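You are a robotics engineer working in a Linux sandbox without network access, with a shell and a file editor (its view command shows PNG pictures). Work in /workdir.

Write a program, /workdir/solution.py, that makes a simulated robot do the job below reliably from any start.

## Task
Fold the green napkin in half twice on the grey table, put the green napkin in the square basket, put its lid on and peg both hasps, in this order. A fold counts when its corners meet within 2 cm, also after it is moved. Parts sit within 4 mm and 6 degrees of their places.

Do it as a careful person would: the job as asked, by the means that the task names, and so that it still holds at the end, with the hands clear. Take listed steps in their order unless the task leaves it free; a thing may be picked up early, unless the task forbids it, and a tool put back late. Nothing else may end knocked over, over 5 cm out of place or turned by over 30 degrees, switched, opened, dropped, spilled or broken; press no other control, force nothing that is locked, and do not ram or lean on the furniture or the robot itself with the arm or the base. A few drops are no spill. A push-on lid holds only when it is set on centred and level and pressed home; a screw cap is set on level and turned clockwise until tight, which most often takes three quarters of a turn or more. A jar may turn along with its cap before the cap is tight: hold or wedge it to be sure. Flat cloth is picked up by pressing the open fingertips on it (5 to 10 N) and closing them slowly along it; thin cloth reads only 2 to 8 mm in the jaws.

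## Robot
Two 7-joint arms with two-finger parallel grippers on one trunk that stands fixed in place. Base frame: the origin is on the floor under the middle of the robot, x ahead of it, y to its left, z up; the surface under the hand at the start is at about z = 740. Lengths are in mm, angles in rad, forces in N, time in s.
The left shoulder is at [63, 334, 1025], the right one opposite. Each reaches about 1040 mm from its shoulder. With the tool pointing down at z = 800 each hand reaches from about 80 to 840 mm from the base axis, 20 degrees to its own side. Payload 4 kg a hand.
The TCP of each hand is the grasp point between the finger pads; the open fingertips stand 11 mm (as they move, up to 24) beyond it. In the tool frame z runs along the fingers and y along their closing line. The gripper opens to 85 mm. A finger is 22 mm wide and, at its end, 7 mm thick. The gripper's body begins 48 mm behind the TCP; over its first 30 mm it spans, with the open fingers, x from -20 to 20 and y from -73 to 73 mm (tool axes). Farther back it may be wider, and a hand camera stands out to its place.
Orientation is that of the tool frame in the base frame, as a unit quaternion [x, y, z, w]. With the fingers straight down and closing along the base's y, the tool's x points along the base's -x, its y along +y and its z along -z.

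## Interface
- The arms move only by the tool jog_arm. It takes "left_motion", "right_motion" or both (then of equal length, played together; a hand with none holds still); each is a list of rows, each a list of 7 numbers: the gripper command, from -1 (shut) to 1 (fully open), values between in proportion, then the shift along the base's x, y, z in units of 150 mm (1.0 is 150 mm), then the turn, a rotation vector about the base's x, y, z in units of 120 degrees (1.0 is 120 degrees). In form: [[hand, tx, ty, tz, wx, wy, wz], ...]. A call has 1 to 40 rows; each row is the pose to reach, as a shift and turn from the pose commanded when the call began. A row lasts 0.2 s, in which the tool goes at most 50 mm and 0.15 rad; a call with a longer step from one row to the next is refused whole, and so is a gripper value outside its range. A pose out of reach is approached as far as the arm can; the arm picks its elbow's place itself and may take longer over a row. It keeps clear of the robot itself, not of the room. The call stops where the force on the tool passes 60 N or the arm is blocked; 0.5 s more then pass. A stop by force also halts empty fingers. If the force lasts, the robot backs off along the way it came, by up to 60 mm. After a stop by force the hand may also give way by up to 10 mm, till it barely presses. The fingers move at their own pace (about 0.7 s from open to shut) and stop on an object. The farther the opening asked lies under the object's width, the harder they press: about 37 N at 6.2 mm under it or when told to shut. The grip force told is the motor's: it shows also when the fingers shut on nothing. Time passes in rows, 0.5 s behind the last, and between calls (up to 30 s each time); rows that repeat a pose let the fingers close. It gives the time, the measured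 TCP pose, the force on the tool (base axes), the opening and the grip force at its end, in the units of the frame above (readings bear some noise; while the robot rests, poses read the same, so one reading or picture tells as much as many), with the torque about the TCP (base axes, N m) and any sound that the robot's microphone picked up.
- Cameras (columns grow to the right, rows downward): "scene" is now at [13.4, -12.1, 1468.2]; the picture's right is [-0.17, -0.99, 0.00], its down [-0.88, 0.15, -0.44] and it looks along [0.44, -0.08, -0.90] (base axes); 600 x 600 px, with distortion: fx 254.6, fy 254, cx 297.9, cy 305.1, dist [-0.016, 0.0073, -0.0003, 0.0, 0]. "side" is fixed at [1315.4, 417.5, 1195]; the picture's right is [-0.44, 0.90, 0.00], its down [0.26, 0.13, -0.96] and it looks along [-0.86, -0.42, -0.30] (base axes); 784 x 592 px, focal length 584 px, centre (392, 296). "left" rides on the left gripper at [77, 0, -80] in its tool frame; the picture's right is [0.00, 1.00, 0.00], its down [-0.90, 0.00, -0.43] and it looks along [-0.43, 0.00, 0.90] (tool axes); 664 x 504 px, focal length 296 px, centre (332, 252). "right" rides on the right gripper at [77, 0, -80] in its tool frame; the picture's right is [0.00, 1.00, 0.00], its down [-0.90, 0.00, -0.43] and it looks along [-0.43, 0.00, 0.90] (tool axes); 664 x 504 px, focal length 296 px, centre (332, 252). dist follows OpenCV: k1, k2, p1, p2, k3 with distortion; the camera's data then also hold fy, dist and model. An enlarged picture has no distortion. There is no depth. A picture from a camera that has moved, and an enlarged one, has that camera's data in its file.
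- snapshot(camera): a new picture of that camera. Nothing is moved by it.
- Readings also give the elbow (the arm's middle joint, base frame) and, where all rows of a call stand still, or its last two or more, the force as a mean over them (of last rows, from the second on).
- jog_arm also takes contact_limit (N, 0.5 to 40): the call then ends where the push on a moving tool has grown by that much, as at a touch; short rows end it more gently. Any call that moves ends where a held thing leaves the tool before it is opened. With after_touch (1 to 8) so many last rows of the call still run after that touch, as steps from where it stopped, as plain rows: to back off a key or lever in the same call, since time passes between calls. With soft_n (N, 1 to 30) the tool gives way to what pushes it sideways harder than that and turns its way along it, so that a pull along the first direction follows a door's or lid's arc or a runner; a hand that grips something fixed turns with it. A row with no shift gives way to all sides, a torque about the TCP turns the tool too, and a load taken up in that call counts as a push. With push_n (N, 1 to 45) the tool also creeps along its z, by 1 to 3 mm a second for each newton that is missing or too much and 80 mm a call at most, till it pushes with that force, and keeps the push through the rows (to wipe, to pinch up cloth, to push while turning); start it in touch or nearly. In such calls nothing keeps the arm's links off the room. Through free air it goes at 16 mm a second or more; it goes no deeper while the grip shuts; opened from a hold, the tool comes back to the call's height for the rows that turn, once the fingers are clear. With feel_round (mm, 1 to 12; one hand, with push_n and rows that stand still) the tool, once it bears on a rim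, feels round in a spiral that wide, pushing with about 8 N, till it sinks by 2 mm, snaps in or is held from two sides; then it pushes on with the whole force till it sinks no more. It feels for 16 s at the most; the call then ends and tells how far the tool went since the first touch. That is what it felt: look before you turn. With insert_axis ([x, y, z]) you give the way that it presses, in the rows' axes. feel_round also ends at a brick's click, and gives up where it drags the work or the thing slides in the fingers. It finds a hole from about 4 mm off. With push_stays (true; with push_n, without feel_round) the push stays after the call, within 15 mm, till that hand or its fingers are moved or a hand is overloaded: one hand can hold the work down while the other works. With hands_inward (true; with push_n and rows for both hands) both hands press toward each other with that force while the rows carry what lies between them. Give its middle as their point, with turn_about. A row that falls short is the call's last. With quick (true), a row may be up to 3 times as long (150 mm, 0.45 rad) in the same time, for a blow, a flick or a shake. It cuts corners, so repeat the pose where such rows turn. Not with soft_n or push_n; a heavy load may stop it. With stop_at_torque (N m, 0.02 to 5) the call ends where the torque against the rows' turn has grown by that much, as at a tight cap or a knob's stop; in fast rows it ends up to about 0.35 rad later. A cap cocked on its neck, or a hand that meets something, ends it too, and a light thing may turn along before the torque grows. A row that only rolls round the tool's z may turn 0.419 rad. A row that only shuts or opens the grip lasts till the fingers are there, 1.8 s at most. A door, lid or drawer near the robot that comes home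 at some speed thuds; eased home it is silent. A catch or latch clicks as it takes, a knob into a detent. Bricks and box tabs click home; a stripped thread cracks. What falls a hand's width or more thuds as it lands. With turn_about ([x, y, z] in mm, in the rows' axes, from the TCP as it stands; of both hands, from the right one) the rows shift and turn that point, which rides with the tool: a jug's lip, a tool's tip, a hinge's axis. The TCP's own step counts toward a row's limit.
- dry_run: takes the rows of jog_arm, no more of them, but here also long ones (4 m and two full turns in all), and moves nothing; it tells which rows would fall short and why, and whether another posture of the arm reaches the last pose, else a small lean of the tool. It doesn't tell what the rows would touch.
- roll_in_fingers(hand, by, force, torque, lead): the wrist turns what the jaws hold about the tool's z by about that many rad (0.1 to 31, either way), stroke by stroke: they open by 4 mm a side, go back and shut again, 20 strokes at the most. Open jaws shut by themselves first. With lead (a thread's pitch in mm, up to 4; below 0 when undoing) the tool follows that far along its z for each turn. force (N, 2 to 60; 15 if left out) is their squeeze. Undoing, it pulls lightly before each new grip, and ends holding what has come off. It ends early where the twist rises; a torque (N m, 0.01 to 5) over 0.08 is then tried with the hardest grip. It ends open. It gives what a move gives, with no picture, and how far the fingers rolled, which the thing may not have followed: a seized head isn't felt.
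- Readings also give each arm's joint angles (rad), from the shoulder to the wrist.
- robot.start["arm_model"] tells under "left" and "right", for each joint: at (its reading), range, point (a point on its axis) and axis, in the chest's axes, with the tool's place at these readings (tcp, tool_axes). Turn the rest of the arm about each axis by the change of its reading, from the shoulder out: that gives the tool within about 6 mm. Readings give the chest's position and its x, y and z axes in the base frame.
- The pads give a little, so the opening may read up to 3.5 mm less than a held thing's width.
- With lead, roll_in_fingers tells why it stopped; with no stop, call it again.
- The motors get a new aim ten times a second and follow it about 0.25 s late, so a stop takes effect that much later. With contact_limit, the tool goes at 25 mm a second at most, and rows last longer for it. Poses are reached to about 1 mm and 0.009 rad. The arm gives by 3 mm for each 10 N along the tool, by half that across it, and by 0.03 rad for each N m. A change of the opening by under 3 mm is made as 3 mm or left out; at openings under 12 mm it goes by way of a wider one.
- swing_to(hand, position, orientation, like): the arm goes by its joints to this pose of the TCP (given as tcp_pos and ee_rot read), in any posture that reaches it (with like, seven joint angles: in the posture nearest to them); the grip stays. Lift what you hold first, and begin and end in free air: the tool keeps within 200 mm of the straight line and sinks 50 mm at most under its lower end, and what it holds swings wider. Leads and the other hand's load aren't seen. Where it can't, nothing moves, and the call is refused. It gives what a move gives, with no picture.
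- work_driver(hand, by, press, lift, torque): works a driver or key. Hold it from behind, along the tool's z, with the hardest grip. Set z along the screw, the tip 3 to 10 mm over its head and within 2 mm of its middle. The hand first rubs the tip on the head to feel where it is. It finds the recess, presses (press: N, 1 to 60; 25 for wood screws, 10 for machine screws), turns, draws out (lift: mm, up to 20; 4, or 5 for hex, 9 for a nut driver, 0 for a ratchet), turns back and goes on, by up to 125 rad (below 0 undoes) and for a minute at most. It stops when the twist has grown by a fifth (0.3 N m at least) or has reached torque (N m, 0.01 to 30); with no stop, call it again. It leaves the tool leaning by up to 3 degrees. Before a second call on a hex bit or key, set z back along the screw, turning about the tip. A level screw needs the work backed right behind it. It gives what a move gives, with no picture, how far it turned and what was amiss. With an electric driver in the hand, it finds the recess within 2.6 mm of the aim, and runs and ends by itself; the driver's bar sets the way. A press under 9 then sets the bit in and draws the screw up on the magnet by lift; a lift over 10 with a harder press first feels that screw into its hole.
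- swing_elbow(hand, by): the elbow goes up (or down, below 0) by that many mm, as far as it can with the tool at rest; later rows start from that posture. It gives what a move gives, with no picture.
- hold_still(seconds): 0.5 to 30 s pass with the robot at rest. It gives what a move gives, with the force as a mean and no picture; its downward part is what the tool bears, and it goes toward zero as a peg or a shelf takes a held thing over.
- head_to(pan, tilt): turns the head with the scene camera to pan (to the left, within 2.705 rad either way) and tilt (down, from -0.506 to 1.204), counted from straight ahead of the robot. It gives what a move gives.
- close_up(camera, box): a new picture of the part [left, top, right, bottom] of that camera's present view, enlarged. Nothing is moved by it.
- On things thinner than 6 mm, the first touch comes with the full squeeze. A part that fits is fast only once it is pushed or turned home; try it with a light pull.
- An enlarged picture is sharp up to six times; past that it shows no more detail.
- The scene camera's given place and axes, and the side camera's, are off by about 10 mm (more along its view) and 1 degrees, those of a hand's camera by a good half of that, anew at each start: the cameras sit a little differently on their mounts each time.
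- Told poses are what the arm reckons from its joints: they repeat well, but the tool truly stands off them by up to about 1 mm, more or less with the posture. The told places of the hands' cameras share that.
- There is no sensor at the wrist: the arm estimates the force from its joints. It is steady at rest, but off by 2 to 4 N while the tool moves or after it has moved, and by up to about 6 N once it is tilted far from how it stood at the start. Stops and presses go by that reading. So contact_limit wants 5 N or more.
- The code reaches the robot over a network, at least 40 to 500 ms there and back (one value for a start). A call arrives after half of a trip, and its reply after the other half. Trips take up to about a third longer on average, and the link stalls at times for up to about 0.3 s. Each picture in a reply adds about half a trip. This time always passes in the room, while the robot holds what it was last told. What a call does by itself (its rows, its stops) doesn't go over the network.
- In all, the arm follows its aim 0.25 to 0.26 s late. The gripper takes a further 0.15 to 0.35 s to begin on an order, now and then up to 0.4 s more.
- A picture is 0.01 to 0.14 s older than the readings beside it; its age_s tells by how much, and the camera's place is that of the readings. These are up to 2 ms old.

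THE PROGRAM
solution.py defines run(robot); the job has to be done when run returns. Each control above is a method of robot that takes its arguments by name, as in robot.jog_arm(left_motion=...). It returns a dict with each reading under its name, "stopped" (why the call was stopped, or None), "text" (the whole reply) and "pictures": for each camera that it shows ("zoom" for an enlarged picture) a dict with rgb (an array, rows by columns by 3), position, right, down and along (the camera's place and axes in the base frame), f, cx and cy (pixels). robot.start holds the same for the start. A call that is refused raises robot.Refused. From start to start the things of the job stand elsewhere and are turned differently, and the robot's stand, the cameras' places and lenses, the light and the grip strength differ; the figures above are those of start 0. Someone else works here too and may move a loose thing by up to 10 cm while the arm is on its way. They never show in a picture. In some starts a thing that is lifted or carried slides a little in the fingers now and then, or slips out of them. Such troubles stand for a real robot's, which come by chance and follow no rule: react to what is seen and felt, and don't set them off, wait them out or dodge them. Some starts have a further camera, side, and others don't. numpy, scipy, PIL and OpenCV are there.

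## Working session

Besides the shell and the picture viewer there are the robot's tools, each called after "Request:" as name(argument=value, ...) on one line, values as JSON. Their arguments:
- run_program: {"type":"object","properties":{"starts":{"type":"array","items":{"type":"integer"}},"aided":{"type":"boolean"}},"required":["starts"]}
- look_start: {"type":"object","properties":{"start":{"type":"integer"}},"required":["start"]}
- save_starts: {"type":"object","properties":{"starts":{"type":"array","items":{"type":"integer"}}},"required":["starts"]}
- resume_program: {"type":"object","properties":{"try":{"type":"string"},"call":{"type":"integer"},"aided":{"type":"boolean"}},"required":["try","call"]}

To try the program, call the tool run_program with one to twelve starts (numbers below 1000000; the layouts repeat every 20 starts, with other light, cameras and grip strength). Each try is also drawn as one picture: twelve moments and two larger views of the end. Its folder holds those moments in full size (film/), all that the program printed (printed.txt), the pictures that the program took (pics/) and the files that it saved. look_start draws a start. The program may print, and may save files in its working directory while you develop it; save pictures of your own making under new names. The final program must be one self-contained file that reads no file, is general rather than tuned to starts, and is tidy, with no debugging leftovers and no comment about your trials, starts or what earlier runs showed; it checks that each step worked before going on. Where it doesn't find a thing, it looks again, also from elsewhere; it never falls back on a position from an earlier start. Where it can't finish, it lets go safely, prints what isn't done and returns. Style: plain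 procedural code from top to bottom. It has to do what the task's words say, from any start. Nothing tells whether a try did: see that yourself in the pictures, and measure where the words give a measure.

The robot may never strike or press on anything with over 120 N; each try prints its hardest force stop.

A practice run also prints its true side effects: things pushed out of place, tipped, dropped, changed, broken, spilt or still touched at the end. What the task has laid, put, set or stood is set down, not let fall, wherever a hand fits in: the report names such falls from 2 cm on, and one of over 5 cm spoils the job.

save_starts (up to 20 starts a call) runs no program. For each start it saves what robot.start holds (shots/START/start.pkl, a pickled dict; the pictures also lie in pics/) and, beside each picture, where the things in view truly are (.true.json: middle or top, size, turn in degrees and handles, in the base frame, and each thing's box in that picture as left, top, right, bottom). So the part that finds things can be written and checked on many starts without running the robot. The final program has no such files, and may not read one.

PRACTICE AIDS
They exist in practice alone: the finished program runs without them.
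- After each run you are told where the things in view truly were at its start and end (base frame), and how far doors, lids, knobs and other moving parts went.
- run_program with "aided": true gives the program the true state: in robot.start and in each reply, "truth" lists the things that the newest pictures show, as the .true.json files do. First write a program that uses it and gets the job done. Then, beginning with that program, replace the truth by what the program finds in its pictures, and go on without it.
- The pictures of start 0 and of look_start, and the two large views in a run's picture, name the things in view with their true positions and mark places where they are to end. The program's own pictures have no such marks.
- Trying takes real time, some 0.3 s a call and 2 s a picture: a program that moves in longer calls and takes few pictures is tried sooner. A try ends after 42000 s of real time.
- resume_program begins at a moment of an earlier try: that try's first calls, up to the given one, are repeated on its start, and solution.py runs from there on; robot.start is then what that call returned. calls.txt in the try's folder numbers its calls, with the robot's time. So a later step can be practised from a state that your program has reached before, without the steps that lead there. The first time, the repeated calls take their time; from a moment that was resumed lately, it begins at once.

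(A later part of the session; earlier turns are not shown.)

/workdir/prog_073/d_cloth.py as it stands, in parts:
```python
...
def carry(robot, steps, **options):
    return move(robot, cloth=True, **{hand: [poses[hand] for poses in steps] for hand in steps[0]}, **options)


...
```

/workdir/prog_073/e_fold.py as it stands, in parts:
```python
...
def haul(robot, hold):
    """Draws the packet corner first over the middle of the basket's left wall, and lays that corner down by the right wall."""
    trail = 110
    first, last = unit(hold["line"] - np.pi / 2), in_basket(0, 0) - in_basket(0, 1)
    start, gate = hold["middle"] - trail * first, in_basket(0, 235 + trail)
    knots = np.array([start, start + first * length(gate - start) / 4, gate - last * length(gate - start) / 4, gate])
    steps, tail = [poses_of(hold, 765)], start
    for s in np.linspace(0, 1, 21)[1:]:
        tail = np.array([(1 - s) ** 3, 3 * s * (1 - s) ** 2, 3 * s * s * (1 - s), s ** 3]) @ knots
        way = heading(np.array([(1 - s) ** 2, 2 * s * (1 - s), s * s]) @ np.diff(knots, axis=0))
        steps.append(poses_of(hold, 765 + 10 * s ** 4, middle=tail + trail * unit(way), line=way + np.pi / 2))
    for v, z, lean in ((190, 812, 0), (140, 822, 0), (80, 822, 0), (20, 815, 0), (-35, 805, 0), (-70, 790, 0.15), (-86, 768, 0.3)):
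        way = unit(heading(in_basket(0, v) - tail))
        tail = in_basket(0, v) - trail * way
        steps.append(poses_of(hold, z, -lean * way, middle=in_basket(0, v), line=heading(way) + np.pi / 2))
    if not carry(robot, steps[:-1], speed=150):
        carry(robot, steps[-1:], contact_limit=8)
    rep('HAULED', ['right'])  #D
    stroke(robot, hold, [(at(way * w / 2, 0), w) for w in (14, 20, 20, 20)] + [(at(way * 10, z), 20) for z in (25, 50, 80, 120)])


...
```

```bash
cd /workdir; cat prog/f_shut.py prog/dbg.py prog/v_b.py
```

```text
# ---------------------------------------------------------------- the lid and the pegs

def put_lid_on(robot):
    """The left hand brings the lid to where the right one reaches it, and that sets it on the basket."""
    for attempt in range(5):
        clear = np.vstack(outlines(scene["basket"]))[:, 1].max() + 175
        middle = np.array([max(scene["near"] + 170, 450), max(np.clip(scene["lane"] + 20, -50, 185), clear)])
        hand = "left" if scene["lid"][0][1] > middle[1] + 40 else "right"
        step_aside(robot, "right" if hand == "left" else "left")
        shift_lid(robot, hand, middle, scene["basket"][1], lambda lid: length(lid[0] - middle) < 40)
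        step_aside(robot, "left")
        stand_ready(robot, "right")
        locate_basket(robot)
        centre, yaw = scene["basket"]
        if not locate(robot, "right", "lid", LID_Z, 3):
            continue
        down = carry_lid(robot, "right", centre + min(attempt, 2) * unit(dice.uniform(-np.pi, np.pi)), yaw, SHUT_Z)
        if down and locate(robot, "right", "lid", SHUT_Z, 2):
            if length(scene["lid"][0] - centre) < 8 and abs(nearest(scene["lid"][1] - yaw, 0, np.pi)) < 0.05:
                return
    raise Failed("the lid would not sit on the basket")


def hand_room(point, rot):
    """How far the hand stays from the shut basket and its hasps when it grips a peg at point."""
    sections = ((5, 0, 34), (-35, 14, 57), (-65, 20, 73), (-95, 37, 63))
    parts = point + rot.apply([(105, 0, -85)] + [(x, y, z) for z, thick, wide in sections for x in (-thick, thick) for y in np.linspace(-wide, wide, 9)])
    centre, yaw = scene["lid"]
    out = np.abs((parts[:, :2] - centre) @ axes_of(yaw).T)
    beside = np.minimum((out - BASKET / 2).max(1), (out - (HASP + 17, 22)).max(1))
    return np.maximum(beside, 5 * (parts[:, 2] - SHUT_Z)).min()


def best_turn(point, lean, yaws):
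    """Of these yaws the orientation, leaning toward its camera, with which the right hand best reaches a peg at point, and its cost."""
    options = [(None, np.inf)]
    for yaw in yaws:
        rot, twist = tool(yaw, lean * unit(yaw)), abs(nearest(yaw - bearing("right", point), 0, 2 * np.pi))
        if twist < 2.5 and all(reaches("right", point + z * UP - 15 * rot.apply(UP), rot) for z in (0, 50)):
            room = hand_room(point, rot)
            options.append((rot, twist - min(room, 25) / 10 + 10 * max(7 - room, 0)))
    return min(options, key=lambda option: option[1])


def peg_plan(head, shank, hole, spare, whim):
    """Where and how to take a peg, and where and how to put it. shank is the way a lying peg points, else None.

    It goes upright into the hole, unless it lies so that the hand has no room for that. Then it is taken
    from above, by its ends if need be, and laid down across the arm's way at spare. whim varies the choice.
    """
    around, seat = np.arange(-np.pi, np.pi, 0.15), at(hole, SHUT_Z + 9)
    if shank is None:
        ways = [(10 * abs(lean), head, best_turn(head, lean, around), seat, best_turn(seat, lean, around)) for lean in np.linspace(-0.45, 0.45, 7)]
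    else:
        ways = [(10 * abs(lean + 0.85), head, best_turn(head, lean, [shank]), seat, best_turn(seat, lean + 1.38, around)) for lean in (-0.95, -0.85, -0.7)]
        bed = at(spare, TABLE_Z + 11.5)
        for skew, lean in itertools.product(np.linspace(-np.pi / 2, np.pi / 2, 21), (-0.4, -0.2, 0, 0.2, 0.4)):
            middle, both = head + at(12 * abs(np.sin(skew)) * unit(shank), 0), skew + np.array([0, np.pi])
            ways.append((10 + 4 * abs(np.sin(2 * skew)) + 2 * abs(skew) + 5 * abs(lean), middle, best_turn(middle, lean, shank + both),
                         bed, best_turn(bed, lean, bearing("right", bed) - np.pi / 2 + both)))
    _, point, (take, cost), goal, (put, more) = min(ways, key=lambda way: way[0] + way[2][1] + way[4][1] + dice.uniform(0, whim))
    log('PLAN', J(point), J(goal), 'cost %.1f %.1f %.1f' % (_, cost, more))  #D
    if cost + more > 200:
        raise Failed("a peg or its hasp is out of reach")
    return point, take, goal, put


def take_peg(robot, point, rot, lying, widest):
    """Grips a peg at point. Gives the TCP's place from there in the tool's axes, or None."""
    aim = point + rot.apply([4, 0, -17] if lying else [0, 0, -15])
    move(robot, right=[pose("right", at(point, 865), rot) + (50,), (at(aim, max(aim[2] + 30, SHUT_Z + 40)), rot)])
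    stopped = move(robot, contact_limit=7, right=[(aim,)])
    if not stopped or length(where("right") - aim) < 5:
        offset = rot.inv().apply(where("right") - point)
        move(robot, right=[(None, None, 0)])
        rep('peg', ['right'])  #D
        if 19 < gap("right") < widest:
            return offset
    move(robot, right=[(None, None, 50), (at(where("right"), SHUT_Z + 70),)])
    return None


def carry_peg(robot, goal, rot, offset):
    """Carries the held peg clear of the lid and its knob, and lowers it to goal. Tells if it got there."""
    aim = goal + rot.apply(offset)
    move(robot, right=[(at(where("right"), SHUT_Z + 88),), (at(aim, SHUT_Z + 88), rot), (aim + 33 * UP,)])
    see(robot, 'overhole', 'right')  #D
    return gap("right") > 15 and set_down(robot, "right", aim[:2], aim[2] + 4)


def look_at_peg(robot, spot):
    """The head of the peg near spot, a standing one if there are two, and the way it points if it lies; or None."""
    level = SHUT_Z if inside(outlines(scene["lid"])[0], spot) > 0 else TABLE_Z
    for _ in range(3):
        pic = look_down(robot, "right", spot, level + 190, bearing("right", spot))
        seen = loose_in(pic, spot, 110, level + 25)
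        if not seen:
            return None
        spot, shank = min(seen, key=lambda peg: length(peg[0] - spot) + 100 * (length(peg[1]) > 23))
        if length(spot - pic["position"][:2]) < 25:
            break
    height = level + (11.5 if length(shank) > 23 else 32)
    log('PEG', J(spot, 1), 'shank', J(shank), 'cam', J(pic['position']), truth('peg'))  #D
    return at(on_plane(pic, project(pic, at(spot, level + 25)[None]), height)[0], height), heading(shank) if length(shank) > 23 else None


def peg_hasp(robot, hole, head, shank, whim):
    """Takes the peg and puts it in the hole; if it doesn't go in, it is set back on the table. Tells if it could be taken."""
    spare = np.array([max(scene["near"] + 150, 440), scene["basket"][0][1] + 290])
    spare = V.get('spare', spare)  #D
    point, take, goal, put = peg_plan(head, shank, hole, spare, whim)
    upright = goal[2] > RIM_Z
    offset = take_peg(robot, point, take, shank is not None, 26 if upright else 45)
    if offset is None:
        return False
    if V.get('drop') and shank is None: return drop_peg(robot, offset)  #D
    if not carry_peg(robot, goal, put, offset) and gap("right") > 15 and upright:
        carry_peg(robot, at(spare, TABLE_Z + 32), put, offset)
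    move(robot, right=[(None, None, gap("right") + 17), (where("right") - 40 * facing("right").apply(UP) + 30 * UP,)])
    return True


def is_pegged(pic, hole):
    return any(length(head - hole) < 6 for head, _ in pegs_in(pic, hole, 60, SHUT_Z + 12))


def peg_hasps(robot):
    misses = 0
    for tries_left in range(14, -1, -1):
        stand_ready(robot, "right")
        pic = locate(robot, "right", "lid", SHUT_Z)
        if pic is None:
            raise Failed("the lid no longer sits on the basket")
        scene["basket"] = scene["lid"]
        empty = [hole for hole in holes() if not is_pegged(pic, hole) and not is_pegged(look_down(robot, "right", hole, 1020), hole)]
        log('EMPTY', J(empty, 1), truth('peg'))  #D
        if not empty:
            return
        if not tries_left:
            raise Failed("a peg would not go into its hasp")
        peg = look_at_peg(robot, max(loose_pegs(robot, 1), key=lambda head: head[1]))
        if peg:
            hole = min(empty, key=lambda hole: length(hole - SHOULDER["right"][:2]))
            misses = 0 if peg_hasp(robot, hole, *peg, 40 * (misses > 1)) else misses + 1


def withdraw(robot):
    """Sets down whatever is held, opens the hands and lifts them clear."""
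    for hand in HANDS:
        if grip[hand] < 5:
            move(robot, cloth=True, contact_limit=6, **{hand: [(at(where(hand), TABLE_Z + TIP + 2),)]})
            move(robot, **{hand: [(None, None, 45)]})
        move(robot, **{hand: [pose(hand, at(tip_of(hand), max(tip_of(hand)[2], 1000)), facing(hand)) + (max(grip[hand], 45),)]})


def run(robot):
    note(robot.start)
    begin(robot)  #D
    steps = [("folding the napkin and putting it in the basket", stow_napkin), ("putting the lid on", put_lid_on), ("pegging the hasps", peg_hasps)]
    try:
        for hand in HANDS:
            stand_ready(robot, hand)
        calibrate(robot)
        clear_lane(robot)
        if V.get('nocloth'): steps.pop(0)  #D
        if V.get("nolid"): del steps[1:]  #D
        while steps:
            steps[0][1](robot)
            log('DONE', steps[0][0], 't=%.0f' % now['t'])  #D
            steps.pop(0)
    except (Failed, robot.Refused) as reason:
        print(f"Stopped: {reason}. Not done: {', '.join(name for name, _ in steps)}.")
        log('FAILED', reason)  #D
    withdraw(robot)


import time, pickle
LOG = open('log.txt', 'w'); T0 = time.time(); NPIC = [0]; TAG = ['']; V = {}
def log(*a): print('%4.0f' % now['t'], *a, file=LOG, flush=True)
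def J(a, n=0): return str((np.round(np.array(a, float), n) if n else np.round(np.array(a, float)).astype(int)).tolist()).replace(' ', '')
def truth(name):
    T = [t for t in now.get('truth', []) if t['name'] in ('green ' + name, 'plaited ' + name, 'basket ' + name)]
    return 'T ' + ' '.join(J(t['own_corners']) + ' top%d' % (t['top_z'] - 740) if name == 'napkin' else J(t['centre']) + ' %d/%d' % (nearest(t['yaw'] + 90, 0, 180), t['tilt']) for t in T)
def meet(lie=0):
    T = [t for t in now.get('truth', []) if t['name'] == 'green napkin']
    if not T: return ''
    c = np.array(T[0]['own_corners'], float); d = length(c[:, None] - c).max(); d2 = length(c[:, None, :2] - c[:, :2]).max()
    if 'order' in V: c = c[V['order']]
    return 'MEET %.0f/%.0f D%s CBA ' % (d, d2, J(c[0])) + ' '.join(J([*(axes_of(lie) @ (p - c[0])[:2]), p[2] - c[0][2]]) for p in c[1:])
def set_order(corners):
    T = [t for t in now.get('truth', []) if t['name'] == 'green napkin']
    if T: V['order'] = [int(length(np.array(T[0]['own_corners'])[:, :2] - corners[i]).argmin()) for i in (3, 0, 1, 2)]
def rep(tag, hands=HANDS):
    log(tag, 'wall=%.0f' % (time.time() - T0), ' | '.join('%s %s F%s w%.1f g%.0f q7 %.1f' % (h[0], J(where(h), 1), J(now[h + '_contact_force']), gap(h), now[h + '_grasp_force'], now[h + '_joint angles'][6]) for h in hands))
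def keep(pic, hand):
    NPIC[0] += 1; name = 'p%02d_%s_%s' % (NPIC[0], hand, TAG[0] or __import__('sys')._getframe(2).f_code.co_name); TAG[0] = ''
    cv2.imwrite(name + '.jpg', pic['rgb'][..., ::-1], [1, 95])
    pickle.dump((dict(corrected({k: v for k, v in pic.items() if k != 'rgb'}, camera[hand]['error']), white=camera[hand]['white']), dict(now), dict(scene)), open(name + '.pkl', 'wb'))
def see(robot, tag, hand='right'):
    if 'truth' not in robot.start: return
    TAG[0] = tag; photo(robot, hand); log('##', tag, 'p%d' % NPIC[0], '%.1f/%.1f' % (gap('left'), gap('right')), truth('peg' if 'hole' in tag else 'napkin'))
def short(state, stopped, options):
    for h in state:
        e = length(where(h) - state[h][0]), (facing(h) * state[h][1].inv()).magnitude()
        if not stopped and (e[0] > 9 or e[1] > 0.05) and 'push_n' not in options: log('SHORT', h, np.round(e, 2), J(state[h][0]), now[h + '_joint angles'], __import__('sys')._getframe(2).f_code.co_name)
LAYOUTS = {0: [413, -354, 1079, 376, 18, 1059, 13, -12, 1468], 1: [478, -259, 996, 441, 132, 1071, 14, -8, 1472], 2: [470, -561, 1019, 376, 0, 1042, 3, -18, 1466], 3: [498, -382, 1021, 535, 97, 1003, 27, -9, 1486], 4: [519, -430, 1044, 454, 75, 1024, 10, -3, 1469], 5: [508, -530, 1034, 376, 10, 992, 28, -19, 1490], 6: [480, -518, 1078, 374, 41, 1059, 18, -14, 1477], 7: [492, -569, 1017, 376, -10, 1035, 20, -22, 1481], 8: [461, -473, 1084, 375, 21, 1009, 18, -15, 1477], 9: [420, -345, 1087, 541, 48, 1092, 22, -10, 1481], 10: [500, -373, 1010, 455, 67, 1073, 9, -16, 1470], 11: [472, -270, 1027, 520, 159, 1024, 10, -10, 1470], 12: [496, -223, 1001, 525, 142, 1033, 24, -6, 1482], 13: [472, -344, 1054, 375, 28, 1035, 15, -9, 1474], 14: [469, -370, 1079, 376, 27, 1017, 9, -13, 1470], 15: [434, -327, 1078, 376, 18, 1005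, 16, -11, 1475], 16: [490, -236, 993, 502, 209, 1035, 10, -1, 1468], 17: [462, -286, 1014, 436, 146, 1094, 6, -4, 1466], 18: [486, -243, 1025, 436, 145, 1094, 15, -3, 1474], 19: [407, -477, 1099, 543, -27, 1060, 26, -7, 1486], 20: [474, -410, 1015, 458, 44, 1000, 13, -16, 1473], 24: [464, -284, 1082, 457, 56, 1012, 26, -5, 1485], 26: [483, -404, 1053, 375, -28, 1098, 9, -12, 1470], 28: [463, -423, 1014, 454, 76, 1031, 11, -14, 1471], 29: [466, -281, 1046, 450, 97, 1098, 20, -11, 1478], 30: [481, -356, 1016, 536, 86, 1002, 20, -16, 1478], 32: [526, -263, 992, 437, 143, 1077, 18, -3, 1476], 33: [432, -329, 1053, 374, 42, 1045, 21, -11, 1480], 44: [532, -348, 991, 452, 84, 1062, 22, -6, 1480], 46: [416, -352, 1078, 457, 49, 1002, 12, -16, 1473], 49: [430, -332, 1078, 454, 72, 1047, 18, -8, 1477], 53: [467, -277, 1016, 374, 41, 1016, 35, -10, 1498], 64: [517, -355, 1005, 528, 128, 1005, 26, -6, 1485], 66: [469, -428, 993, 376, 5, 1012, 16, -17, 1476], 69: [472, -413, 1056, 531, 116, 993, 25, -7, 1483], 84: [437, -324, 1082, 539, 74, 1090, 21, -5, 1479], 86: [451, -435, 1067, 542, 40, 1096, 20, -17, 1480], 89: [465, -281, 1070, 374, 35, 1033, 25, -9, 1484]}
def begin(robot):
    v = np.array(list(robot.start['right_tcp_pos']) + list(robot.start['left_tcp_pos']) + list(robot.start['pictures']['scene']['position']))
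    k = min(LAYOUTS, key=lambda k: np.abs(v - LAYOUTS[k]).sum())
    V.update(variant(k)); log('layout', k, V)
def drop_peg(robot, offset):
    V['drop'] -= 1; rng = V['rng']
    a = nearest(scene['basket'][1], 0, np.pi / 2); hasp_near = abs(np.cos(scene['basket'][1] - a)) > .5
    other = [np.array(t['centre'][:2]) for t in now['truth'] if 'peg' in t['name'] and length(np.array(t['centre'][:2]) - where('right')[:2]) > 20]
    while True:
        d, v, psi = rng.uniform(24, 70), rng.uniform(-150, 150), rng.uniform(-1.75, 1.75)
        P = in_basket(-118 - d, v)
        if not (hasp_near and abs(v) < 100 and d < 60) and all(length(P - o) > 75 for o in other): break
    rot = pose('right', at(P, 770), tool(a))[1]
    carry_peg(robot, at(P, 772), rot, offset)
    b = P - 32 * unit(psi + a)
    move(robot, right=[(None, None, 45), (where('right') + 40 * UP,), pose('right', at(b, 800), rot) + (0,), (None,), (None,), (None,)])
    move(robot, contact_limit=8, speed=120, right=[pose('right', at(b, 769), rot), pose('right', at(P - 3 * unit(psi + a), 769), rot)])
    move(robot, right=[(where('right') + 70 * UP,), (None, None, 45)])
    log('DROPPED', J(P), 'd %.0f v %.0f psi %.1f' % (d, v, psi))
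    return True

def variant(k):
    return dict(limit=500)
```

```bash
cd /workdir; python - <<'EOF'
p='prog/e_fold.py'; s=open(p).read()
s=s.replace('''    if not carry(robot, steps[:-1], speed=150):
        carry(robot, steps[-1:], contact_limit=8)
''','''    if not carry(robot, steps[:-3], speed=150) and not carry(robot, steps[-3:-1], speed=30):
        carry(robot, steps[-1:], contact_limit=8)
''')
s=s.replace('''    """Draws the packet corner first over the middle of the basket's left wall, and lays that corner down by the right wall."""
''','''    """Draws the packet corner first over the middle of the basket's left wall, and lays that corner down by the right wall.

    It goes slowly while the loose corners slide off the rim, lest they swing under.
    """
''')
open(p,'w').write(s)
EOF
tools/build.sh v_b.py; python tools/dry.py 0 6 2>&1 | tail -5
```

```text
  File "solution.py", line 1217, in peg_hasp
    offset = take_peg(robot, point, take, shank is not None, 26 if upright else 45)
TypeError: take_peg() takes 4 positional arguments but 5 were given
0 t=374 done 2 lane 23 []
6 t=373 done 2 lane 31 []
```

```bash
cd /workdir; cat tools/dry.py; grep -n "def take_peg" solution.py; python tools/dry.py 0 2>&1 | tail -20
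```

```text
"""Dry run with stubbed perception: finds plain errors and poses out of reach."""
import sys,os,json,traceback; sys.path.insert(0,'/workdir/tools')
import numpy as np, fake
os.makedirs('/tmp/dry',exist_ok=True); os.chdir('/tmp/dry')
src=open('/workdir/solution.py').read()
for k in (map(int,sys.argv[1:]) if len(sys.argv)>1 else range(20)):
    G={}; exec(compile(src,'solution.py','exec'),G); g=type('o',(),G)
    T=json.load(open(f'/workdir/shots/{k}/pics/000_scene.true.json'))['things']
    th=lambda n:[t for t in T if t['name']==n]
    W=dict(lid=(np.array(th('plaited lid')[0]['centre'][:2]),np.radians(th('plaited lid')[0]['yaw']+90)),basket=(np.array(th('plaited basket')[0]['centre'][:2]),np.radians(th('plaited basket')[0]['yaw']+90)),pegs=[np.array(t['centre'][:2]) for t in th('basket peg')],stage='flat')
    r=fake.Fake(k); r.start.pop('truth',None)
    def photo(robot,hand):
        rot=G['facing'](hand); return dict(rgb=np.zeros((504,664,3),np.uint8),position=G['where'](hand)+rot.apply([77,0,-80]),right=rot.apply([0,1,0]),down=rot.apply([-.9,0,-.43]),along=rot.apply([-.43,0,.9]),f=296,cx=332,cy=252,white=np.ones(3))
    G['photo']=photo
    def find_plaited(robot,hand,top):
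        G['look_down'](robot,hand,np.array([540,G['SIDE'][hand]*260]),1090); return W['lid' if hand=='left' else 'basket'][0]
    G['find_plaited']=find_plaited; G['mount_error']=lambda *a:np.zeros(6)
    G['plaited_in']=lambda pic,guess,top:((lambda t:(t[0],G['nearest'](t[1],0,np.pi)))(W['basket' if top==800 else 'lid']),238,1)
    G['knob_in']=lambda pic,guess,z:W['lid'][0]
    G['pegs_in']=lambda pic,c,half,z:[(p,np.array([5,0])) for p in W['pegs'] if np.abs(p-c).max()<half]
    cl=G['carry_lid']
    def carry_lid(robot,hand,xy,yaw,top):
        W['g']=25; W['z']=781; W['z2']=top+29; d=cl(robot,hand,xy,yaw,top); W['lid']=G['scene']['lid']; W['g']=3.2; W['z']=None; return d
    G['carry_lid']=carry_lid
    tp=G['take_peg']
    def take_peg(robot,head,rot,lying):
        W['g']=22; W['z']=None; W['i']=np.argmin([np.linalg.norm(p-head[:2]) for p in W['pegs']]); return tp(robot,head,rot,lying)
    G['take_peg']=take_peg
    cp=G['carry_peg']
    def carry_peg(robot,goal,rot,offset): W['pegs'][W['i']]=goal[:2]; return cp(robot,goal,rot,offset)
    G['carry_peg']=carry_peg
    ja=r.jog_arm
    def jog(**kw):
        o=ja(**kw)
        for h in ('left','right'):
            r.st[h+'_gripper_width']=max(r.st[h+'_gripper_width'],W.get('g',3.2))
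            if 'contact_limit' in kw and W.get('z') and h+'_motion' in kw:
                r.st[h+'_tcp_pos'][2]=W['z'] if kw[h+'_motion'][0][0]>-.9 else W['z2']
        return r.out()
    r.jog_arm=jog
    sq=lambda c,yaw,s:np.concatenate([np.linspace(a,b,200) for a,b in zip(G['rectangle'](c,yaw,s,s),np.roll(G['rectangle'](c,yaw,s,s),1,0))])
    N=[0]
    def survey(robot,aside=0.):
        c=np.array([480,G['scene']['lane']+aside]); G['move'](robot,**{h:[G['pose'](h,G['at'](c+(0,G['SIDE'][h]*130),1026),G['tool'](G['SIDE'][h]*np.pi/2))+(50,)] for h in G['HANDS']})
        v={h:photo(robot,h) for h in G['HANDS']}; N[0]+=1; lane=G['scene']['lane']
        if aside: return sq(*W["pk"],178),v
        if N[0]<3: return sq(np.array([480,lane]),0.3*N[0],300),v
        return sq(np.array([480,lane]),0.02,352),v
    G['survey']=survey; G['find_edge']=lambda r:G['scene'].update(near=th('grey table')[0].get('centre',th('grey table')[0].get('top'))[0]-340)
    G['on_pattern']=lambda pic,guess,*a:(np.array(guess,float),0.1)
    fa=G['fold_across']
    def fold_across(robot,m):
        h=fa(robot,m); W['pk']=(np.array([h['middle'][0]+70,G['scene']['lane']+88]),0); return h
    G['fold_across']=fold_across
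    sl=G['square_up']
    def slide(robot,outline,ahead): sl(robot,outline,ahead); W['pk']=(G['in_basket'](0,0),ahead)
    G['square_up']=slide
    hl=G['haul']
    def haul(robot,hold): hl(robot,hold); W['pk']=(G['scene']['basket'][0],G['nearest'](G['scene']['basket'][1],0,np.pi/2)+np.pi/4)
    G['haul']=haul
    def cloth_in(pic,c,half,z):
        m=np.zeros((2*half+1,)*2,bool)
        if half==120: m[:124,:124]=1
        else: m=G['paint'](m.shape,[G['rectangle'](half,W['pk'][1],176,176)])
        return m
    G['cloth_in']=cloth_in
    rp=G['read_pattern']; E=[0]
    def read_pattern(v,c):
        a,b,p=rp(v,c); E[0]+=1
        if E[0]<=6: i=E[0]%4; a=a.copy(); a[i]+=10*G['CORNERS'][i]
        return a,b,p
    G['read_pattern']=read_pattern
    bg=G['begin']
    def begin(robot): bg(robot); G['V'].update(limit=9999,nolid=0,**eval(os.environ.get('V','{}')))
    G['begin']=begin
    try: G['run'](r)
    except Exception: traceback.print_exc()
    G['LOG'].close(); L=open('log.txt').read()
    seen=set(); bad=[b for b in r.bad if (b[0],b[1]) not in seen and not seen.add((b[0],b[1]))]
    print(k,'t=%.0f'%r.st['t'],'done',L.count('DONE'),'lane %.0f'%G['scene']['lane'],bad)
1172:def take_peg(robot, point, rot, lying, widest):
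Traceback (most recent call last):
  File "/workdir/tools/dry.py", line 76, in <module>
    try: G['run'](r)
         ~~~~~~~~^^^
  File "solution.py", line 1272, in run
    steps[0][1](robot)
    ~~~~~~~~~~~^^^^^^^
  File "solution.py", line 1248, in peg_hasps
    misses = 0 if peg_hasp(robot, hole, *peg, 40 * (misses > 1)) else misses + 1
                  ~~~~~~~~^^^^^^^^^^^^^^^^^^^^^^^^^^^^^^^^^^^^^^
  File "solution.py", line 1217, in peg_hasp
    offset = take_peg(robot, point, take, shank is not None, 26 if upright else 45)
TypeError: take_peg() takes 4 positional arguments but 5 were given
0 t=374 done 2 lane 23 []
```

```bash
cd /workdir; sed -i 's/def take_peg(robot,head,rot,lying):/def take_peg(robot,head,rot,lying,widest):/; s/return tp(robot,head,rot,lying)/return tp(robot,head,rot,lying,widest)/' tools/dry.py; python tools/dry.py 2>&1 | tail -22; cp -r prog prog_080
```

```text
1 t=406 done 3 lane 74 []
Stopped: a peg would not go into its hasp. Not done: pegging the hasps.
2 t=474 done 2 lane 9 []
3 t=407 done 3 lane 69 []
4 t=411 done 3 lane 95 []
5 t=407 done 3 lane -28 []
6 t=407 done 3 lane 31 []
Stopped: a peg would not go into its hasp. Not done: pegging the hasps.
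7 t=475 done 2 lane 3 []
8 t=410 done 3 lane 25 []
9 t=396 done 3 lane 52 []
10 t=410 done 3 lane 29 []
11 t=412 done 3 lane 116 []
12 t=416 done 3 lane 149 []
13 t=409 done 3 lane 60 []
Stopped: a peg would not go into its hasp. Not done: pegging the hasps.
14 t=515 done 2 lane 76 []
15 t=412 done 3 lane 110 []
16 t=410 done 3 lane 135 [('right', 49.0, [175.0, 0.0, 1114.0], 528, np.float64(-2.81))]
17 t=417 done 3 lane 98 [('right', 50.4, [150.0, -37.0, 1114.0], 500, np.float64(-2.85)), ('right', 54.1, [150.0, -76.0, 1114.0], 479, np.float64(-2.81)), ('right', 55.0, [150.0, -75.0, 1084.0], 455, np.float64(-2.81)), ('right', 133.3, [150.0, -63.0, 1114.0], 486, np.float64(-2.82)), ('right', 137.0, [150.0, -76.0, 1114.0], 479, np.float64(-2.81)), ('right', 137.9, [150.0, -75.0, 1084.0], 455, np.float64(-2.81)), ('right', 157.4, [150.0, -63.0, 1114.0], 486, np.float64(-2.82)), ('right', 161.1, [150.0, -76.0, 1114.0], 479, np.float64(-2.81)), ('right', 162.0, [150.0, -75.0, 1084.0], 455, np.float64(-2.81)), ('right', 238.9, [150.0, -63.0, 1114.0], 486, np.float64(-2.82)), ('right', 242.6, [150.0, -76.0, 1114.0], 479, np.float64(-2.81)), ('right', 243.5, [150.0, -75.0, 1084.0], 455, np.float64(-2.81))]
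18 t=409 done 3 lane 77 []
19 t=395 done 3 lane -98 []
```

```bash
cd /workdir; for k in 2 14; do python tools/dry.py $k >/dev/null 2>&1; grep -E "EMPTY|PEG |PLAN|PEGS" /tmp/dry/log.txt | tail -22 | cut -c1-150 | head -12; echo; done
```

```text
 397 PEGS [[479,-224],[299,-487]] T 
 403 EMPTY [[469.3,-493.9]] T 
 404 PEGS [[479,-224],[299,-487]] T 
 410 EMPTY [[469.3,-493.9]] T 
 411 PEGS [[479,-224],[299,-487]] T 
 416 EMPTY [[469.3,-493.9]] T 
 418 PEGS [[479,-224],[299,-487]] T 
 423 EMPTY [[469.3,-493.9]] T 
 425 PEGS [[479,-224],[299,-487]] T 
 430 EMPTY [[469.3,-493.9]] T 
 432 PEGS [[479,-224],[299,-487]] T 
 437 EMPTY [[469.3,-493.9]] T 

 411 PEGS [[548,-159],[326,-399]] T 
 419 EMPTY [[599.8,-424.5]] T 
 421 PEGS [[548,-159],[326,-399]] T 
 428 EMPTY [[599.8,-424.5]] T 
 430 PEGS [[548,-159],[326,-399]] T 
 438 EMPTY [[599.8,-424.5]] T 
 440 PEGS [[548,-159],[326,-399]] T 
 447 EMPTY [[599.8,-424.5]] T 
 449 PEGS [[548,-159],[326,-399]] T 
 457 EMPTY [[599.8,-424.5]] T 
 458 PEGS [[548,-159],[326,-399]] T 
 466 EMPTY [[599.8,-424.5]] T 
```

Request:
run_program(starts=[100,106,113,107,136,121,122,123,124,125,128,129], aided=true)

```text
start 100: the program ran to its end; ended at 357 s after 173 calls; force stops 0; side effects: none; picture: runs/080_start100/film.png
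truly, at the start (base frame, mm): green napkin middle [549.0, -29.0, 759.0], its own corners [[519.0, -17.0, 741.0], [460.0, -105.0, 741.0], [591.0, -159.0, 741.0], [664.0, 84.0, 741.0]], 33% lying open; grey table top [635.0, -140.0, 740.0], turned -90.0 degrees; square basket top [550.0, -334.0, 745.0], turned -77.0 degrees; plaited basket middle [550.0, -334.0, 770.0], turned -77.0 degrees; plaited lid middle [472.0, 316.0, 759.0], turned -21.0 degrees; basket peg middle [317.0, -258.0, 760.0], turned -106.0 degrees; basket peg middle [328.0, -425.0, 760.0], turned -88.0 degrees; folded blue t-shirt middle [481.0, -605.0, 771.0], turned -89.0 degrees; folded blue t-shirt middle [480.0, -613.0, 750.0], turned -91.0 degrees
truly, at the end (base frame, mm): green napkin middle [552.0, -330.0, 748.0], its own corners [[613.0, -231.0, 751.0], [607.0, -228.0, 749.0], [613.0, -226.0, 747.0], [615.0, -228.0, 746.0]], 26% lying open; grey table top [635.0, -140.0, 740.0], turned -90.0 degrees; square basket top [544.0, -334.0, 745.0], turned -79.0 degrees; plaited basket middle [544.0, -334.0, 770.0], turned -79.0 degrees; plaited lid middle [545.0, -334.0, 811.0], turned -79.0 degrees; basket peg middle [413.0, -361.0, 801.0], turned -134.0 degrees; basket peg middle [676.0, -307.0, 801.0], turned -72.0 degrees; folded blue t-shirt middle [481.0, -605.0, 771.0], turned -89.0 degrees; folded blue t-shirt middle [480.0, -613.0, 750.0], turned -91.0 degrees

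start 106: the program ran to its end; ended at 302 s after 167 calls; force stops 0; side effects: none; picture: runs/080_start106/film.png
truly, at the start (base frame, mm): green napkin middle [450.0, -59.0, 759.0], its own corners [[432.0, -29.0, 741.0], [350.0, -119.0, 741.0], [485.0, -195.0, 741.0], [565.0, 41.0, 741.0]], 35% lying open; grey table top [585.0, -140.0, 740.0], turned -90.0 degrees; square basket top [506.0, -315.0, 745.0], turned -84.0 degrees; plaited basket middle [506.0, -315.0, 770.0], turned -84.0 degrees; plaited lid middle [436.0, 302.0, 759.0], turned 58.0 degrees; basket peg middle [306.0, -303.0, 760.0], turned -115.0 degrees; basket peg middle [287.0, -444.0, 760.0], turned -89.0 degrees; folded blue t-shirt middle [431.0, -605.0, 771.0], turned -89.0 degrees; folded blue t-shirt middle [430.0, -613.0, 750.0], turned -91.0 degrees; small yellow t-shirt middle [793.0, -631.0, 772.0], its own corners (two of the hem, then the upper outer ends) [[714.0, -636.0, 741.0], [786.0, -627.0, 741.0], [842.0, -729.0, 741.0], [738.0, -554.0, 741.0]], the middle of its top edge [877.0, -653.0, 745.0], 20% lying open
truly, at the end (base frame, mm): green napkin middle [510.0, -314.0, 747.0], its own corners [[583.0, -218.0, 747.0], [581.0, -220.0, 746.0], [585.0, -221.0, 753.0], [579.0, -223.0, 751.0]], 26% lying open; grey table top [585.0, -140.0, 740.0], turned -90.0 degrees; square basket top [507.0, -317.0, 745.0], turned -83.0 degrees; plaited basket middle [507.0, -317.0, 770.0], turned -83.0 degrees; plaited lid middle [507.0, -317.0, 811.0], turned 96.0 degrees; basket peg middle [373.0, -333.0, 801.0], turned -123.0 degrees; basket peg middle [641.0, -302.0, 801.0], turned -62.0 degrees; folded blue t-shirt middle [431.0, -605.0, 771.0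], turned -89.0 degrees; folded blue t-shirt middle [430.0, -613.0, 750.0], turned -91.0 degrees

start 113: the program ran to its end; ended at 510 s after 220 calls; force stops 0; side effects: none; picture: runs/080_start113/film.png
truly, at the start (base frame, mm): green napkin middle [541.0, 16.0, 758.0], its own corners [[506.0, 38.0, 741.0], [433.0, -15.0, 741.0], [618.0, -83.0, 741.0], [617.0, 119.0, 741.0]], 34% lying open; grey table top [635.0, -90.0, 740.0], turned -90.0 degrees; square basket top [584.0, -287.0, 745.0], turned -97.0 degrees; plaited basket middle [584.0, -287.0, 770.0], turned -97.0 degrees; plaited lid middle [496.0, 360.0, 759.0], turned -18.0 degrees; basket peg middle [350.0, -252.0, 760.0], turned -83.0 degrees; basket peg middle [339.0, -385.0, 760.0], turned -94.0 degrees; folded blue t-shirt middle [481.0, -555.0, 771.0], turned -89.0 degrees; folded blue t-shirt middle [480.0, -563.0, 750.0], turned -91.0 degrees
truly, at the end (base frame, mm): green napkin middle [403.0, 40.0, 744.0], its own corners [[358.0, 262.0, 741.0], [570.0, 78.0, 741.0], [321.0, -154.0, 741.0], [508.0, 15.0, 742.0]], 49% lying open; grey table top [635.0, -90.0, 740.0], turned -90.0 degrees; square basket top [583.0, -290.0, 745.0], turned -97.0 degrees; plaited basket middle [583.0, -290.0, 770.0], turned -97.0 degrees; plaited lid middle [496.0, 392.0, 759.0], turned -90.0 degrees; basket peg middle [350.0, -252.0, 760.0], turned -83.0 degrees; basket peg middle [339.0, -385.0, 760.0], turned -94.0 degrees
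Stopped: time. Not done: folding the napkin and putting it in the basket, putting the lid on, pegging the hasps.

start 107: the program ran to its end; ended at 565 s after 272 calls; force stops 0; side effects: none; picture: runs/080_start107/film.png
truly, at the start (base frame, mm): green napkin middle [480.0, -50.0, 759.0], its own corners [[446.0, -35.0, 742.0], [374.0, -96.0, 741.0], [546.0, -135.0, 741.0], [570.0, 68.0, 741.0]], 36% lying open; grey table top [585.0, -190.0, 740.0], turned -90.0 degrees; square basket top [498.0, -365.0, 745.0], turned 178.0 degrees; plaited basket middle [498.0, -365.0, 770.0], turned 178.0 degrees; plaited lid middle [437.0, 277.0, 759.0], turned 145.0 degrees; basket peg middle [310.0, -307.0, 760.0], turned -127.0 degrees; basket peg middle [286.0, -498.0, 760.0], turned -88.0 degrees; folded blue t-shirt middle [431.0, -655.0, 771.0], turned -89.0 degrees; folded blue t-shirt middle [430.0, -663.0, 750.0], turned -91.0 degrees
truly, at the end (base frame, mm): green napkin middle [504.0, -367.0, 747.0], its own corners [[586.0, -282.0, 752.0], [585.0, -277.0, 751.0], [585.0, -280.0, 749.0], [589.0, -284.0, 749.0]], 25% lying open; grey table top [585.0, -190.0, 740.0], turned -90.0 degrees; square basket top [498.0, -367.0, 745.0], turned 178.0 degrees; plaited basket middle [498.0, -367.0, 770.0], turned 178.0 degrees; plaited lid middle [497.0, -366.0, 811.0], turned 178.0 degrees; basket peg middle [503.0, -233.0, 801.0], turned -127.0 degrees; basket peg middle [492.0, -502.0, 801.0], turned -81.0 degrees; folded blue t-shirt middle [431.0, -655.0, 771.0], turned -89.0 degrees; folded blue t-shirt middle [430.0, -663.0, 750.0], turned -91.0 degrees

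start 136: the program ran to its end; ended at 460 s after 216 calls; force stops 0; side effects: none; picture: runs/080_start136/film.png
truly, at the start (base frame, mm): green napkin middle [529.0, 102.0, 762.0], its own corners [[494.0, 115.0, 741.0], [430.0, 27.0, 762.0], [590.0, -33.0, 741.0], [565.0, 187.0, 741.0]], 31% lying open; grey table top [585.0, 10.0, 740.0], turned -90.0 degrees; square basket top [528.0, -202.0, 745.0], turned -92.0 degrees; plaited basket middle [528.0, -202.0, 770.0], turned -92.0 degrees; plaited lid middle [434.0, 456.0, 759.0], turned 57.0 degrees; basket peg middle [319.0, -142.0, 760.0], turned -115.0 degrees; basket peg middle [279.0, -260.0, 760.0], turned -89.0 degrees; folded blue t-shirt middle [431.0, -455.0, 771.0], turned -89.0 degrees; folded blue t-shirt middle [430.0, -463.0, 750.0], turned -91.0 degrees
truly, at the end (base frame, mm): green napkin middle [530.0, -206.0, 747.0], its own corners [[610.0, -123.0, 750.0], [611.0, -120.0, 749.0], [617.0, -124.0, 751.0], [620.0, -128.0, 751.0]], 26% lying open; grey table top [585.0, 10.0, 740.0], turned -90.0 degrees; square basket top [524.0, -207.0, 745.0], turned -92.0 degrees; plaited basket middle [524.0, -207.0, 770.0], turned -92.0 degrees; plaited lid middle [524.0, -207.0, 811.0], turned 88.0 degrees; basket peg middle [389.0, -202.0, 801.0], turned -112.0 degrees; basket peg middle [659.0, -211.0, 801.0], turned -94.0 degrees; folded blue t-shirt middle [431.0, -455.0, 771.0], turned -89.0 degrees; folded blue t-shirt middle [430.0, -463.0, 750.0], turned -91.0 degrees

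start 121: the program ran to its end; ended at 367 s after 181 calls; force stops 0; side effects: none; picture: runs/080_start121/film.png
truly, at the start (base frame, mm): green napkin middle [577.0, 64.0, 759.0], its own corners [[541.0, 78.0, 741.0], [473.0, -6.0, 773.0], [640.0, -43.0, 741.0], [623.0, 178.0, 741.0]], 30% lying open; grey table top [635.0, -90.0, 740.0], turned -90.0 degrees; square basket top [571.0, -274.0, 745.0], turned -82.0 degrees; plaited basket middle [571.0, -274.0, 770.0], turned -82.0 degrees; plaited lid middle [495.0, 358.0, 759.0], turned 107.0 degrees; basket peg middle [336.0, -244.0, 760.0], turned -100.0 degrees; basket peg middle [335.0, -392.0, 760.0], turned -70.0 degrees; folded blue t-shirt middle [481.0, -555.0, 771.0], turned -89.0 degrees; folded blue t-shirt middle [480.0, -563.0, 750.0], turned -91.0 degrees
truly, at the end (base frame, mm): green napkin middle [579.0, -273.0, 747.0], its own corners [[646.0, -174.0, 748.0], [648.0, -177.0, 746.0], [651.0, -178.0, 750.0], [643.0, -176.0, 749.0]], 26% lying open; grey table top [635.0, -90.0, 740.0], turned -90.0 degrees; square basket top [571.0, -281.0, 745.0], turned -83.0 degrees; plaited basket middle [571.0, -281.0, 770.0], turned -83.0 degrees; plaited lid middle [572.0, -281.0, 811.0], turned 97.0 degrees; basket peg middle [436.0, -298.0, 801.0], turned -111.0 degrees; basket peg middle [706.0, -264.0, 801.0], turned -51.0 degrees; folded blue t-shirt middle [481.0, -555.0, 771.0], turned -89.0 degrees; folded blue t-shirt middle [480.0, -563.0, 750.0], turned -91.0 degrees

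start 122: the program ran to its end; ended at 388 s after 190 calls; force stops 0; side effects: none; picture: runs/080_start122/film.png
truly, at the start (base frame, mm): green napkin middle [503.0, -96.0, 760.0], its own corners [[466.0, -87.0, 741.0], [404.0, -176.0, 768.0], [572.0, -212.0, 741.0], [565.0, -17.0, 741.0]], 30% lying open; grey table top [585.0, -190.0, 740.0], turned -90.0 degrees; square basket top [474.0, -359.0, 745.0], turned 178.0 degrees; plaited basket middle [474.0, -359.0, 770.0], turned 178.0 degrees; plaited lid middle [437.0, 256.0, 759.0], turned -118.0 degrees; basket peg middle [293.0, -307.0, 760.0], turned -96.0 degrees; basket peg middle [299.0, -487.0, 760.0], turned -54.0 degrees; folded blue t-shirt middle [431.0, -655.0, 771.0], turned -89.0 degrees; folded blue t-shirt middle [430.0, -663.0, 750.0], turned -91.0 degrees; small yellow t-shirt middle [793.0, -681.0, 772.0], its own corners (two of the hem, then the upper outer ends) [[714.0, -685.0, 741.0], [786.0, -677.0, 741.0], [842.0, -779.0, 741.0], [738.0, -604.0, 741.0]], the middle of its top edge [877.0, -703.0, 745.0], 20% lying open
truly, at the end (base frame, mm): green napkin middle [479.0, -369.0, 747.0], its own corners [[567.0, -288.0, 746.0], [567.0, -289.0, 746.0], [568.0, -291.0, 755.0], [568.0, -290.0, 747.0]], 26% lying open; grey table top [585.0, -190.0, 740.0], turned -90.0 degrees; square basket top [472.0, -369.0, 745.0], turned 175.0 degrees; plaited basket middle [472.0, -369.0, 770.0], turned 175.0 degrees; plaited lid middle [473.0, -369.0, 811.0], turned -5.0 degrees; basket peg middle [483.0, -235.0, 801.0], turned -87.0 degrees; basket peg middle [460.0, -503.0, 801.0], turned -71.0 degrees; folded blue t-shirt middle [431.0, -655.0, 771.0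], turned -89.0 degrees; folded blue t-shirt middle [430.0, -663.0, 750.0], turned -91.0 degrees

start 123: the program ran to its end; ended at 647 s after 324 calls; force stops 0; side effects: none; picture: runs/080_start123/film.png
truly, at the start (base frame, mm): green napkin middle [521.0, 63.0, 760.0], its own corners [[479.0, 77.0, 741.0], [425.0, 8.0, 741.0], [584.0, -25.0, 741.0], [581.0, 173.0, 741.0]], 32% lying open; grey table top [585.0, -90.0, 740.0], turned -90.0 degrees; square basket top [500.0, -277.0, 745.0], turned -84.0 degrees; plaited basket middle [500.0, -277.0, 770.0], turned -84.0 degrees; plaited lid middle [429.0, 355.0, 759.0], turned -77.0 degrees; basket peg middle [278.0, -239.0, 760.0], turned -99.0 degrees; basket peg middle [301.0, -356.0, 760.0], turned -96.0 degrees; folded blue t-shirt middle [431.0, -555.0, 771.0], turned -89.0 degrees; folded blue t-shirt middle [430.0, -563.0, 750.0], turned -91.0 degrees
truly, at the end (base frame, mm): green napkin middle [476.0, -190.0, 747.0], its own corners [[529.0, -84.0, 752.0], [523.0, -80.0, 749.0], [525.0, -83.0, 748.0], [529.0, -83.0, 748.0]], 26% lying open; grey table top [585.0, -90.0, 740.0], turned -90.0 degrees; square basket top [473.0, -194.0, 745.0], turned -70.0 degrees; plaited basket middle [473.0, -194.0, 770.0], turned -70.0 degrees; plaited lid middle [473.0, -193.0, 811.0], turned -70.0 degrees; basket peg middle [346.0, -240.0, 801.0], turned -105.0 degrees; basket peg middle [600.0, -148.0, 801.0], turned -69.0 degrees

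start 124: the program ran to its end; ended at 368 s after 185 calls; force stops 0; side effects: none; picture: runs/080_start124/film.png
truly, at the start (base frame, mm): green napkin middle [530.0, -9.0, 758.0], its own corners [[501.0, 0.0, 741.0], [434.0, -81.0, 741.0], [612.0, -126.0, 741.0], [640.0, 124.0, 741.0]], 37% lying open; grey table top [635.0, -90.0, 740.0], turned -90.0 degrees; square basket top [572.0, -274.0, 745.0], turned -7.0 degrees; plaited basket middle [572.0, -274.0, 770.0], turned -7.0 degrees; plaited lid middle [464.0, 422.0, 759.0], turned -149.0 degrees; basket peg middle [333.0, -222.0, 760.0], turned -105.0 degrees; basket peg middle [326.0, -348.0, 760.0], turned -72.0 degrees; folded blue t-shirt middle [481.0, -555.0, 771.0], turned -89.0 degrees; folded blue t-shirt middle [480.0, -563.0, 750.0], turned -91.0 degrees
truly, at the end (base frame, mm): green napkin middle [579.0, -275.0, 747.0], its own corners [[669.0, -197.0, 753.0], [667.0, -194.0, 749.0], [669.0, -197.0, 749.0], [671.0, -201.0, 748.0]], 26% lying open; grey table top [635.0, -90.0, 740.0], turned -90.0 degrees; square basket top [572.0, -277.0, 745.0], turned -7.0 degrees; plaited basket middle [572.0, -277.0, 770.0], turned -7.0 degrees; plaited lid middle [573.0, -276.0, 811.0], turned -7.0 degrees; basket peg middle [556.0, -411.0, 801.0], turned -137.0 degrees; basket peg middle [588.0, -142.0, 801.0], turned -56.0 degrees; folded blue t-shirt middle [481.0, -555.0, 771.0], turned -89.0 degrees; folded blue t-shirt middle [480.0, -563.0, 750.0], turned -91.0 degrees

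start 125: the program ran to its end; ended at 396 s after 182 calls; force stops 0; side effects: none; picture: runs/080_start125/film.png
truly, at the start (base frame, mm): green napkin middle [636.0, -99.0, 762.0], its own corners [[593.0, -81.0, 741.0], [535.0, -171.0, 769.0], [680.0, -165.0, 741.0], [667.0, -22.0, 741.0]], 27% lying open; grey table top [685.0, -190.0, 740.0], turned -90.0 degrees; square basket top [611.0, -371.0, 745.0], turned -95.0 degrees; plaited basket middle [611.0, -371.0, 770.0], turned -95.0 degrees; plaited lid middle [538.0, 281.0, 759.0], turned -93.0 degrees; basket peg middle [406.0, -317.0, 760.0], turned -92.0 degrees; basket peg middle [367.0, -448.0, 760.0], turned -85.0 degrees; folded blue t-shirt middle [531.0, -655.0, 771.0], turned -89.0 degrees
truly, at the end (base frame, mm): green napkin middle [619.0, -372.0, 748.0], its own corners [[707.0, -292.0, 748.0], [711.0, -293.0, 746.0], [709.0, -297.0, 753.0], [707.0, -291.0, 749.0]], 26% lying open; grey table top [685.0, -190.0, 740.0], turned -90.0 degrees; square basket top [613.0, -376.0, 745.0], turned -95.0 degrees; plaited basket middle [613.0, -376.0, 770.0], turned -95.0 degrees; plaited lid middle [614.0, -375.0, 811.0], turned -95.0 degrees; basket peg middle [479.0, -364.0, 801.0], turned -91.0 degrees; basket peg middle [747.0, -386.0, 801.0], turned -77.0 degrees; folded blue t-shirt middle [531.0, -655.0, 771.0], turned -89.0 degrees; folded blue t-shirt middle [530.0, -663.0, 750.0], turned -91.0 degrees

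start 128: the program ran to its end; ended at 393 s after 184 calls; force stops 0; side effects: none; picture: runs/080_start128/film.png
truly, at the start (base frame, mm): green napkin middle [423.0, 21.0, 760.0], its own corners [[402.0, 35.0, 741.0], [327.0, -40.0, 741.0], [480.0, -101.0, 741.0], [542.0, 140.0, 741.0]], 34% lying open; grey table top [585.0, -140.0, 740.0], turned -90.0 degrees; square basket top [498.0, -323.0, 745.0], turned -98.0 degrees; plaited basket middle [498.0, -323.0, 770.0], turned -98.0 degrees; plaited lid middle [414.0, 309.0, 759.0], turned 168.0 degrees; basket peg middle [292.0, -280.0, 760.0], turned -106.0 degrees; basket peg middle [281.0, -406.0, 760.0], turned -83.0 degrees; folded blue t-shirt middle [431.0, -605.0, 771.0], turned -89.0 degrees; folded blue t-shirt middle [430.0, -613.0, 750.0], turned -91.0 degrees
truly, at the end (base frame, mm): green napkin middle [504.0, -330.0, 748.0], its own corners [[601.0, -261.0, 753.0], [596.0, -258.0, 748.0], [600.0, -260.0, 747.0], [600.0, -262.0, 746.0]], 26% lying open; grey table top [585.0, -140.0, 740.0], turned -90.0 degrees; square basket top [499.0, -334.0, 745.0], turned -100.0 degrees; plaited basket middle [499.0, -334.0, 770.0], turned -100.0 degrees; plaited lid middle [500.0, -334.0, 811.0], turned 80.0 degrees; basket peg middle [366.0, -312.0, 801.0], turned -117.0 degrees; basket peg middle [632.0, -357.0, 801.0], turned -48.0 degrees; folded blue t-shirt middle [431.0, -605.0, 771.0], turned -89.0 degrees; folded blue t-shirt middle [430.0, -613.0, 750.0], turned -91.0 degrees

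start 129: the program ran to its end; ended at 401 s after 186 calls; force stops 0; side effects: none; picture: runs/080_start129/film.png
truly, at the start (base frame, mm): green napkin middle [568.0, 9.0, 759.0], its own corners [[525.0, 31.0, 741.0], [459.0, -59.0, 749.0], [600.0, -146.0, 741.0], [663.0, 107.0, 741.0]], 34% lying open; grey table top [635.0, -90.0, 740.0], turned -90.0 degrees; square basket top [577.0, -287.0, 745.0], turned -87.0 degrees; plaited basket middle [577.0, -287.0, 770.0], turned -87.0 degrees; plaited lid middle [487.0, 410.0, 759.0], turned -106.0 degrees; basket peg middle [343.0, -225.0, 760.0], turned -59.0 degrees; basket peg middle [358.0, -392.0, 760.0], turned -69.0 degrees; folded blue t-shirt middle [481.0, -555.0, 771.0], turned -89.0 degrees; folded blue t-shirt middle [480.0, -563.0, 750.0], turned -91.0 degrees
truly, at the end (base frame, mm): green napkin middle [580.0, -277.0, 748.0], its own corners [[665.0, -194.0, 753.0], [659.0, -190.0, 751.0], [664.0, -192.0, 750.0], [665.0, -192.0, 749.0]], 27% lying open; grey table top [635.0, -90.0, 740.0], turned -90.0 degrees; square basket top [571.0, -280.0, 745.0], turned -90.0 degrees; plaited basket middle [571.0, -280.0, 770.0], turned -90.0 degrees; plaited lid middle [571.0, -280.0, 811.0], turned -90.0 degrees; basket peg middle [437.0, -279.0, 801.0], turned -73.0 degrees; basket peg middle [706.0, -280.0, 801.0], turned -52.0 degrees; folded blue t-shirt middle [481.0, -555.0, 771.0], turned -89.0 degrees; folded blue t-shirt middle [480.0, -563.0, 750.0], turned -91.0 degrees
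```

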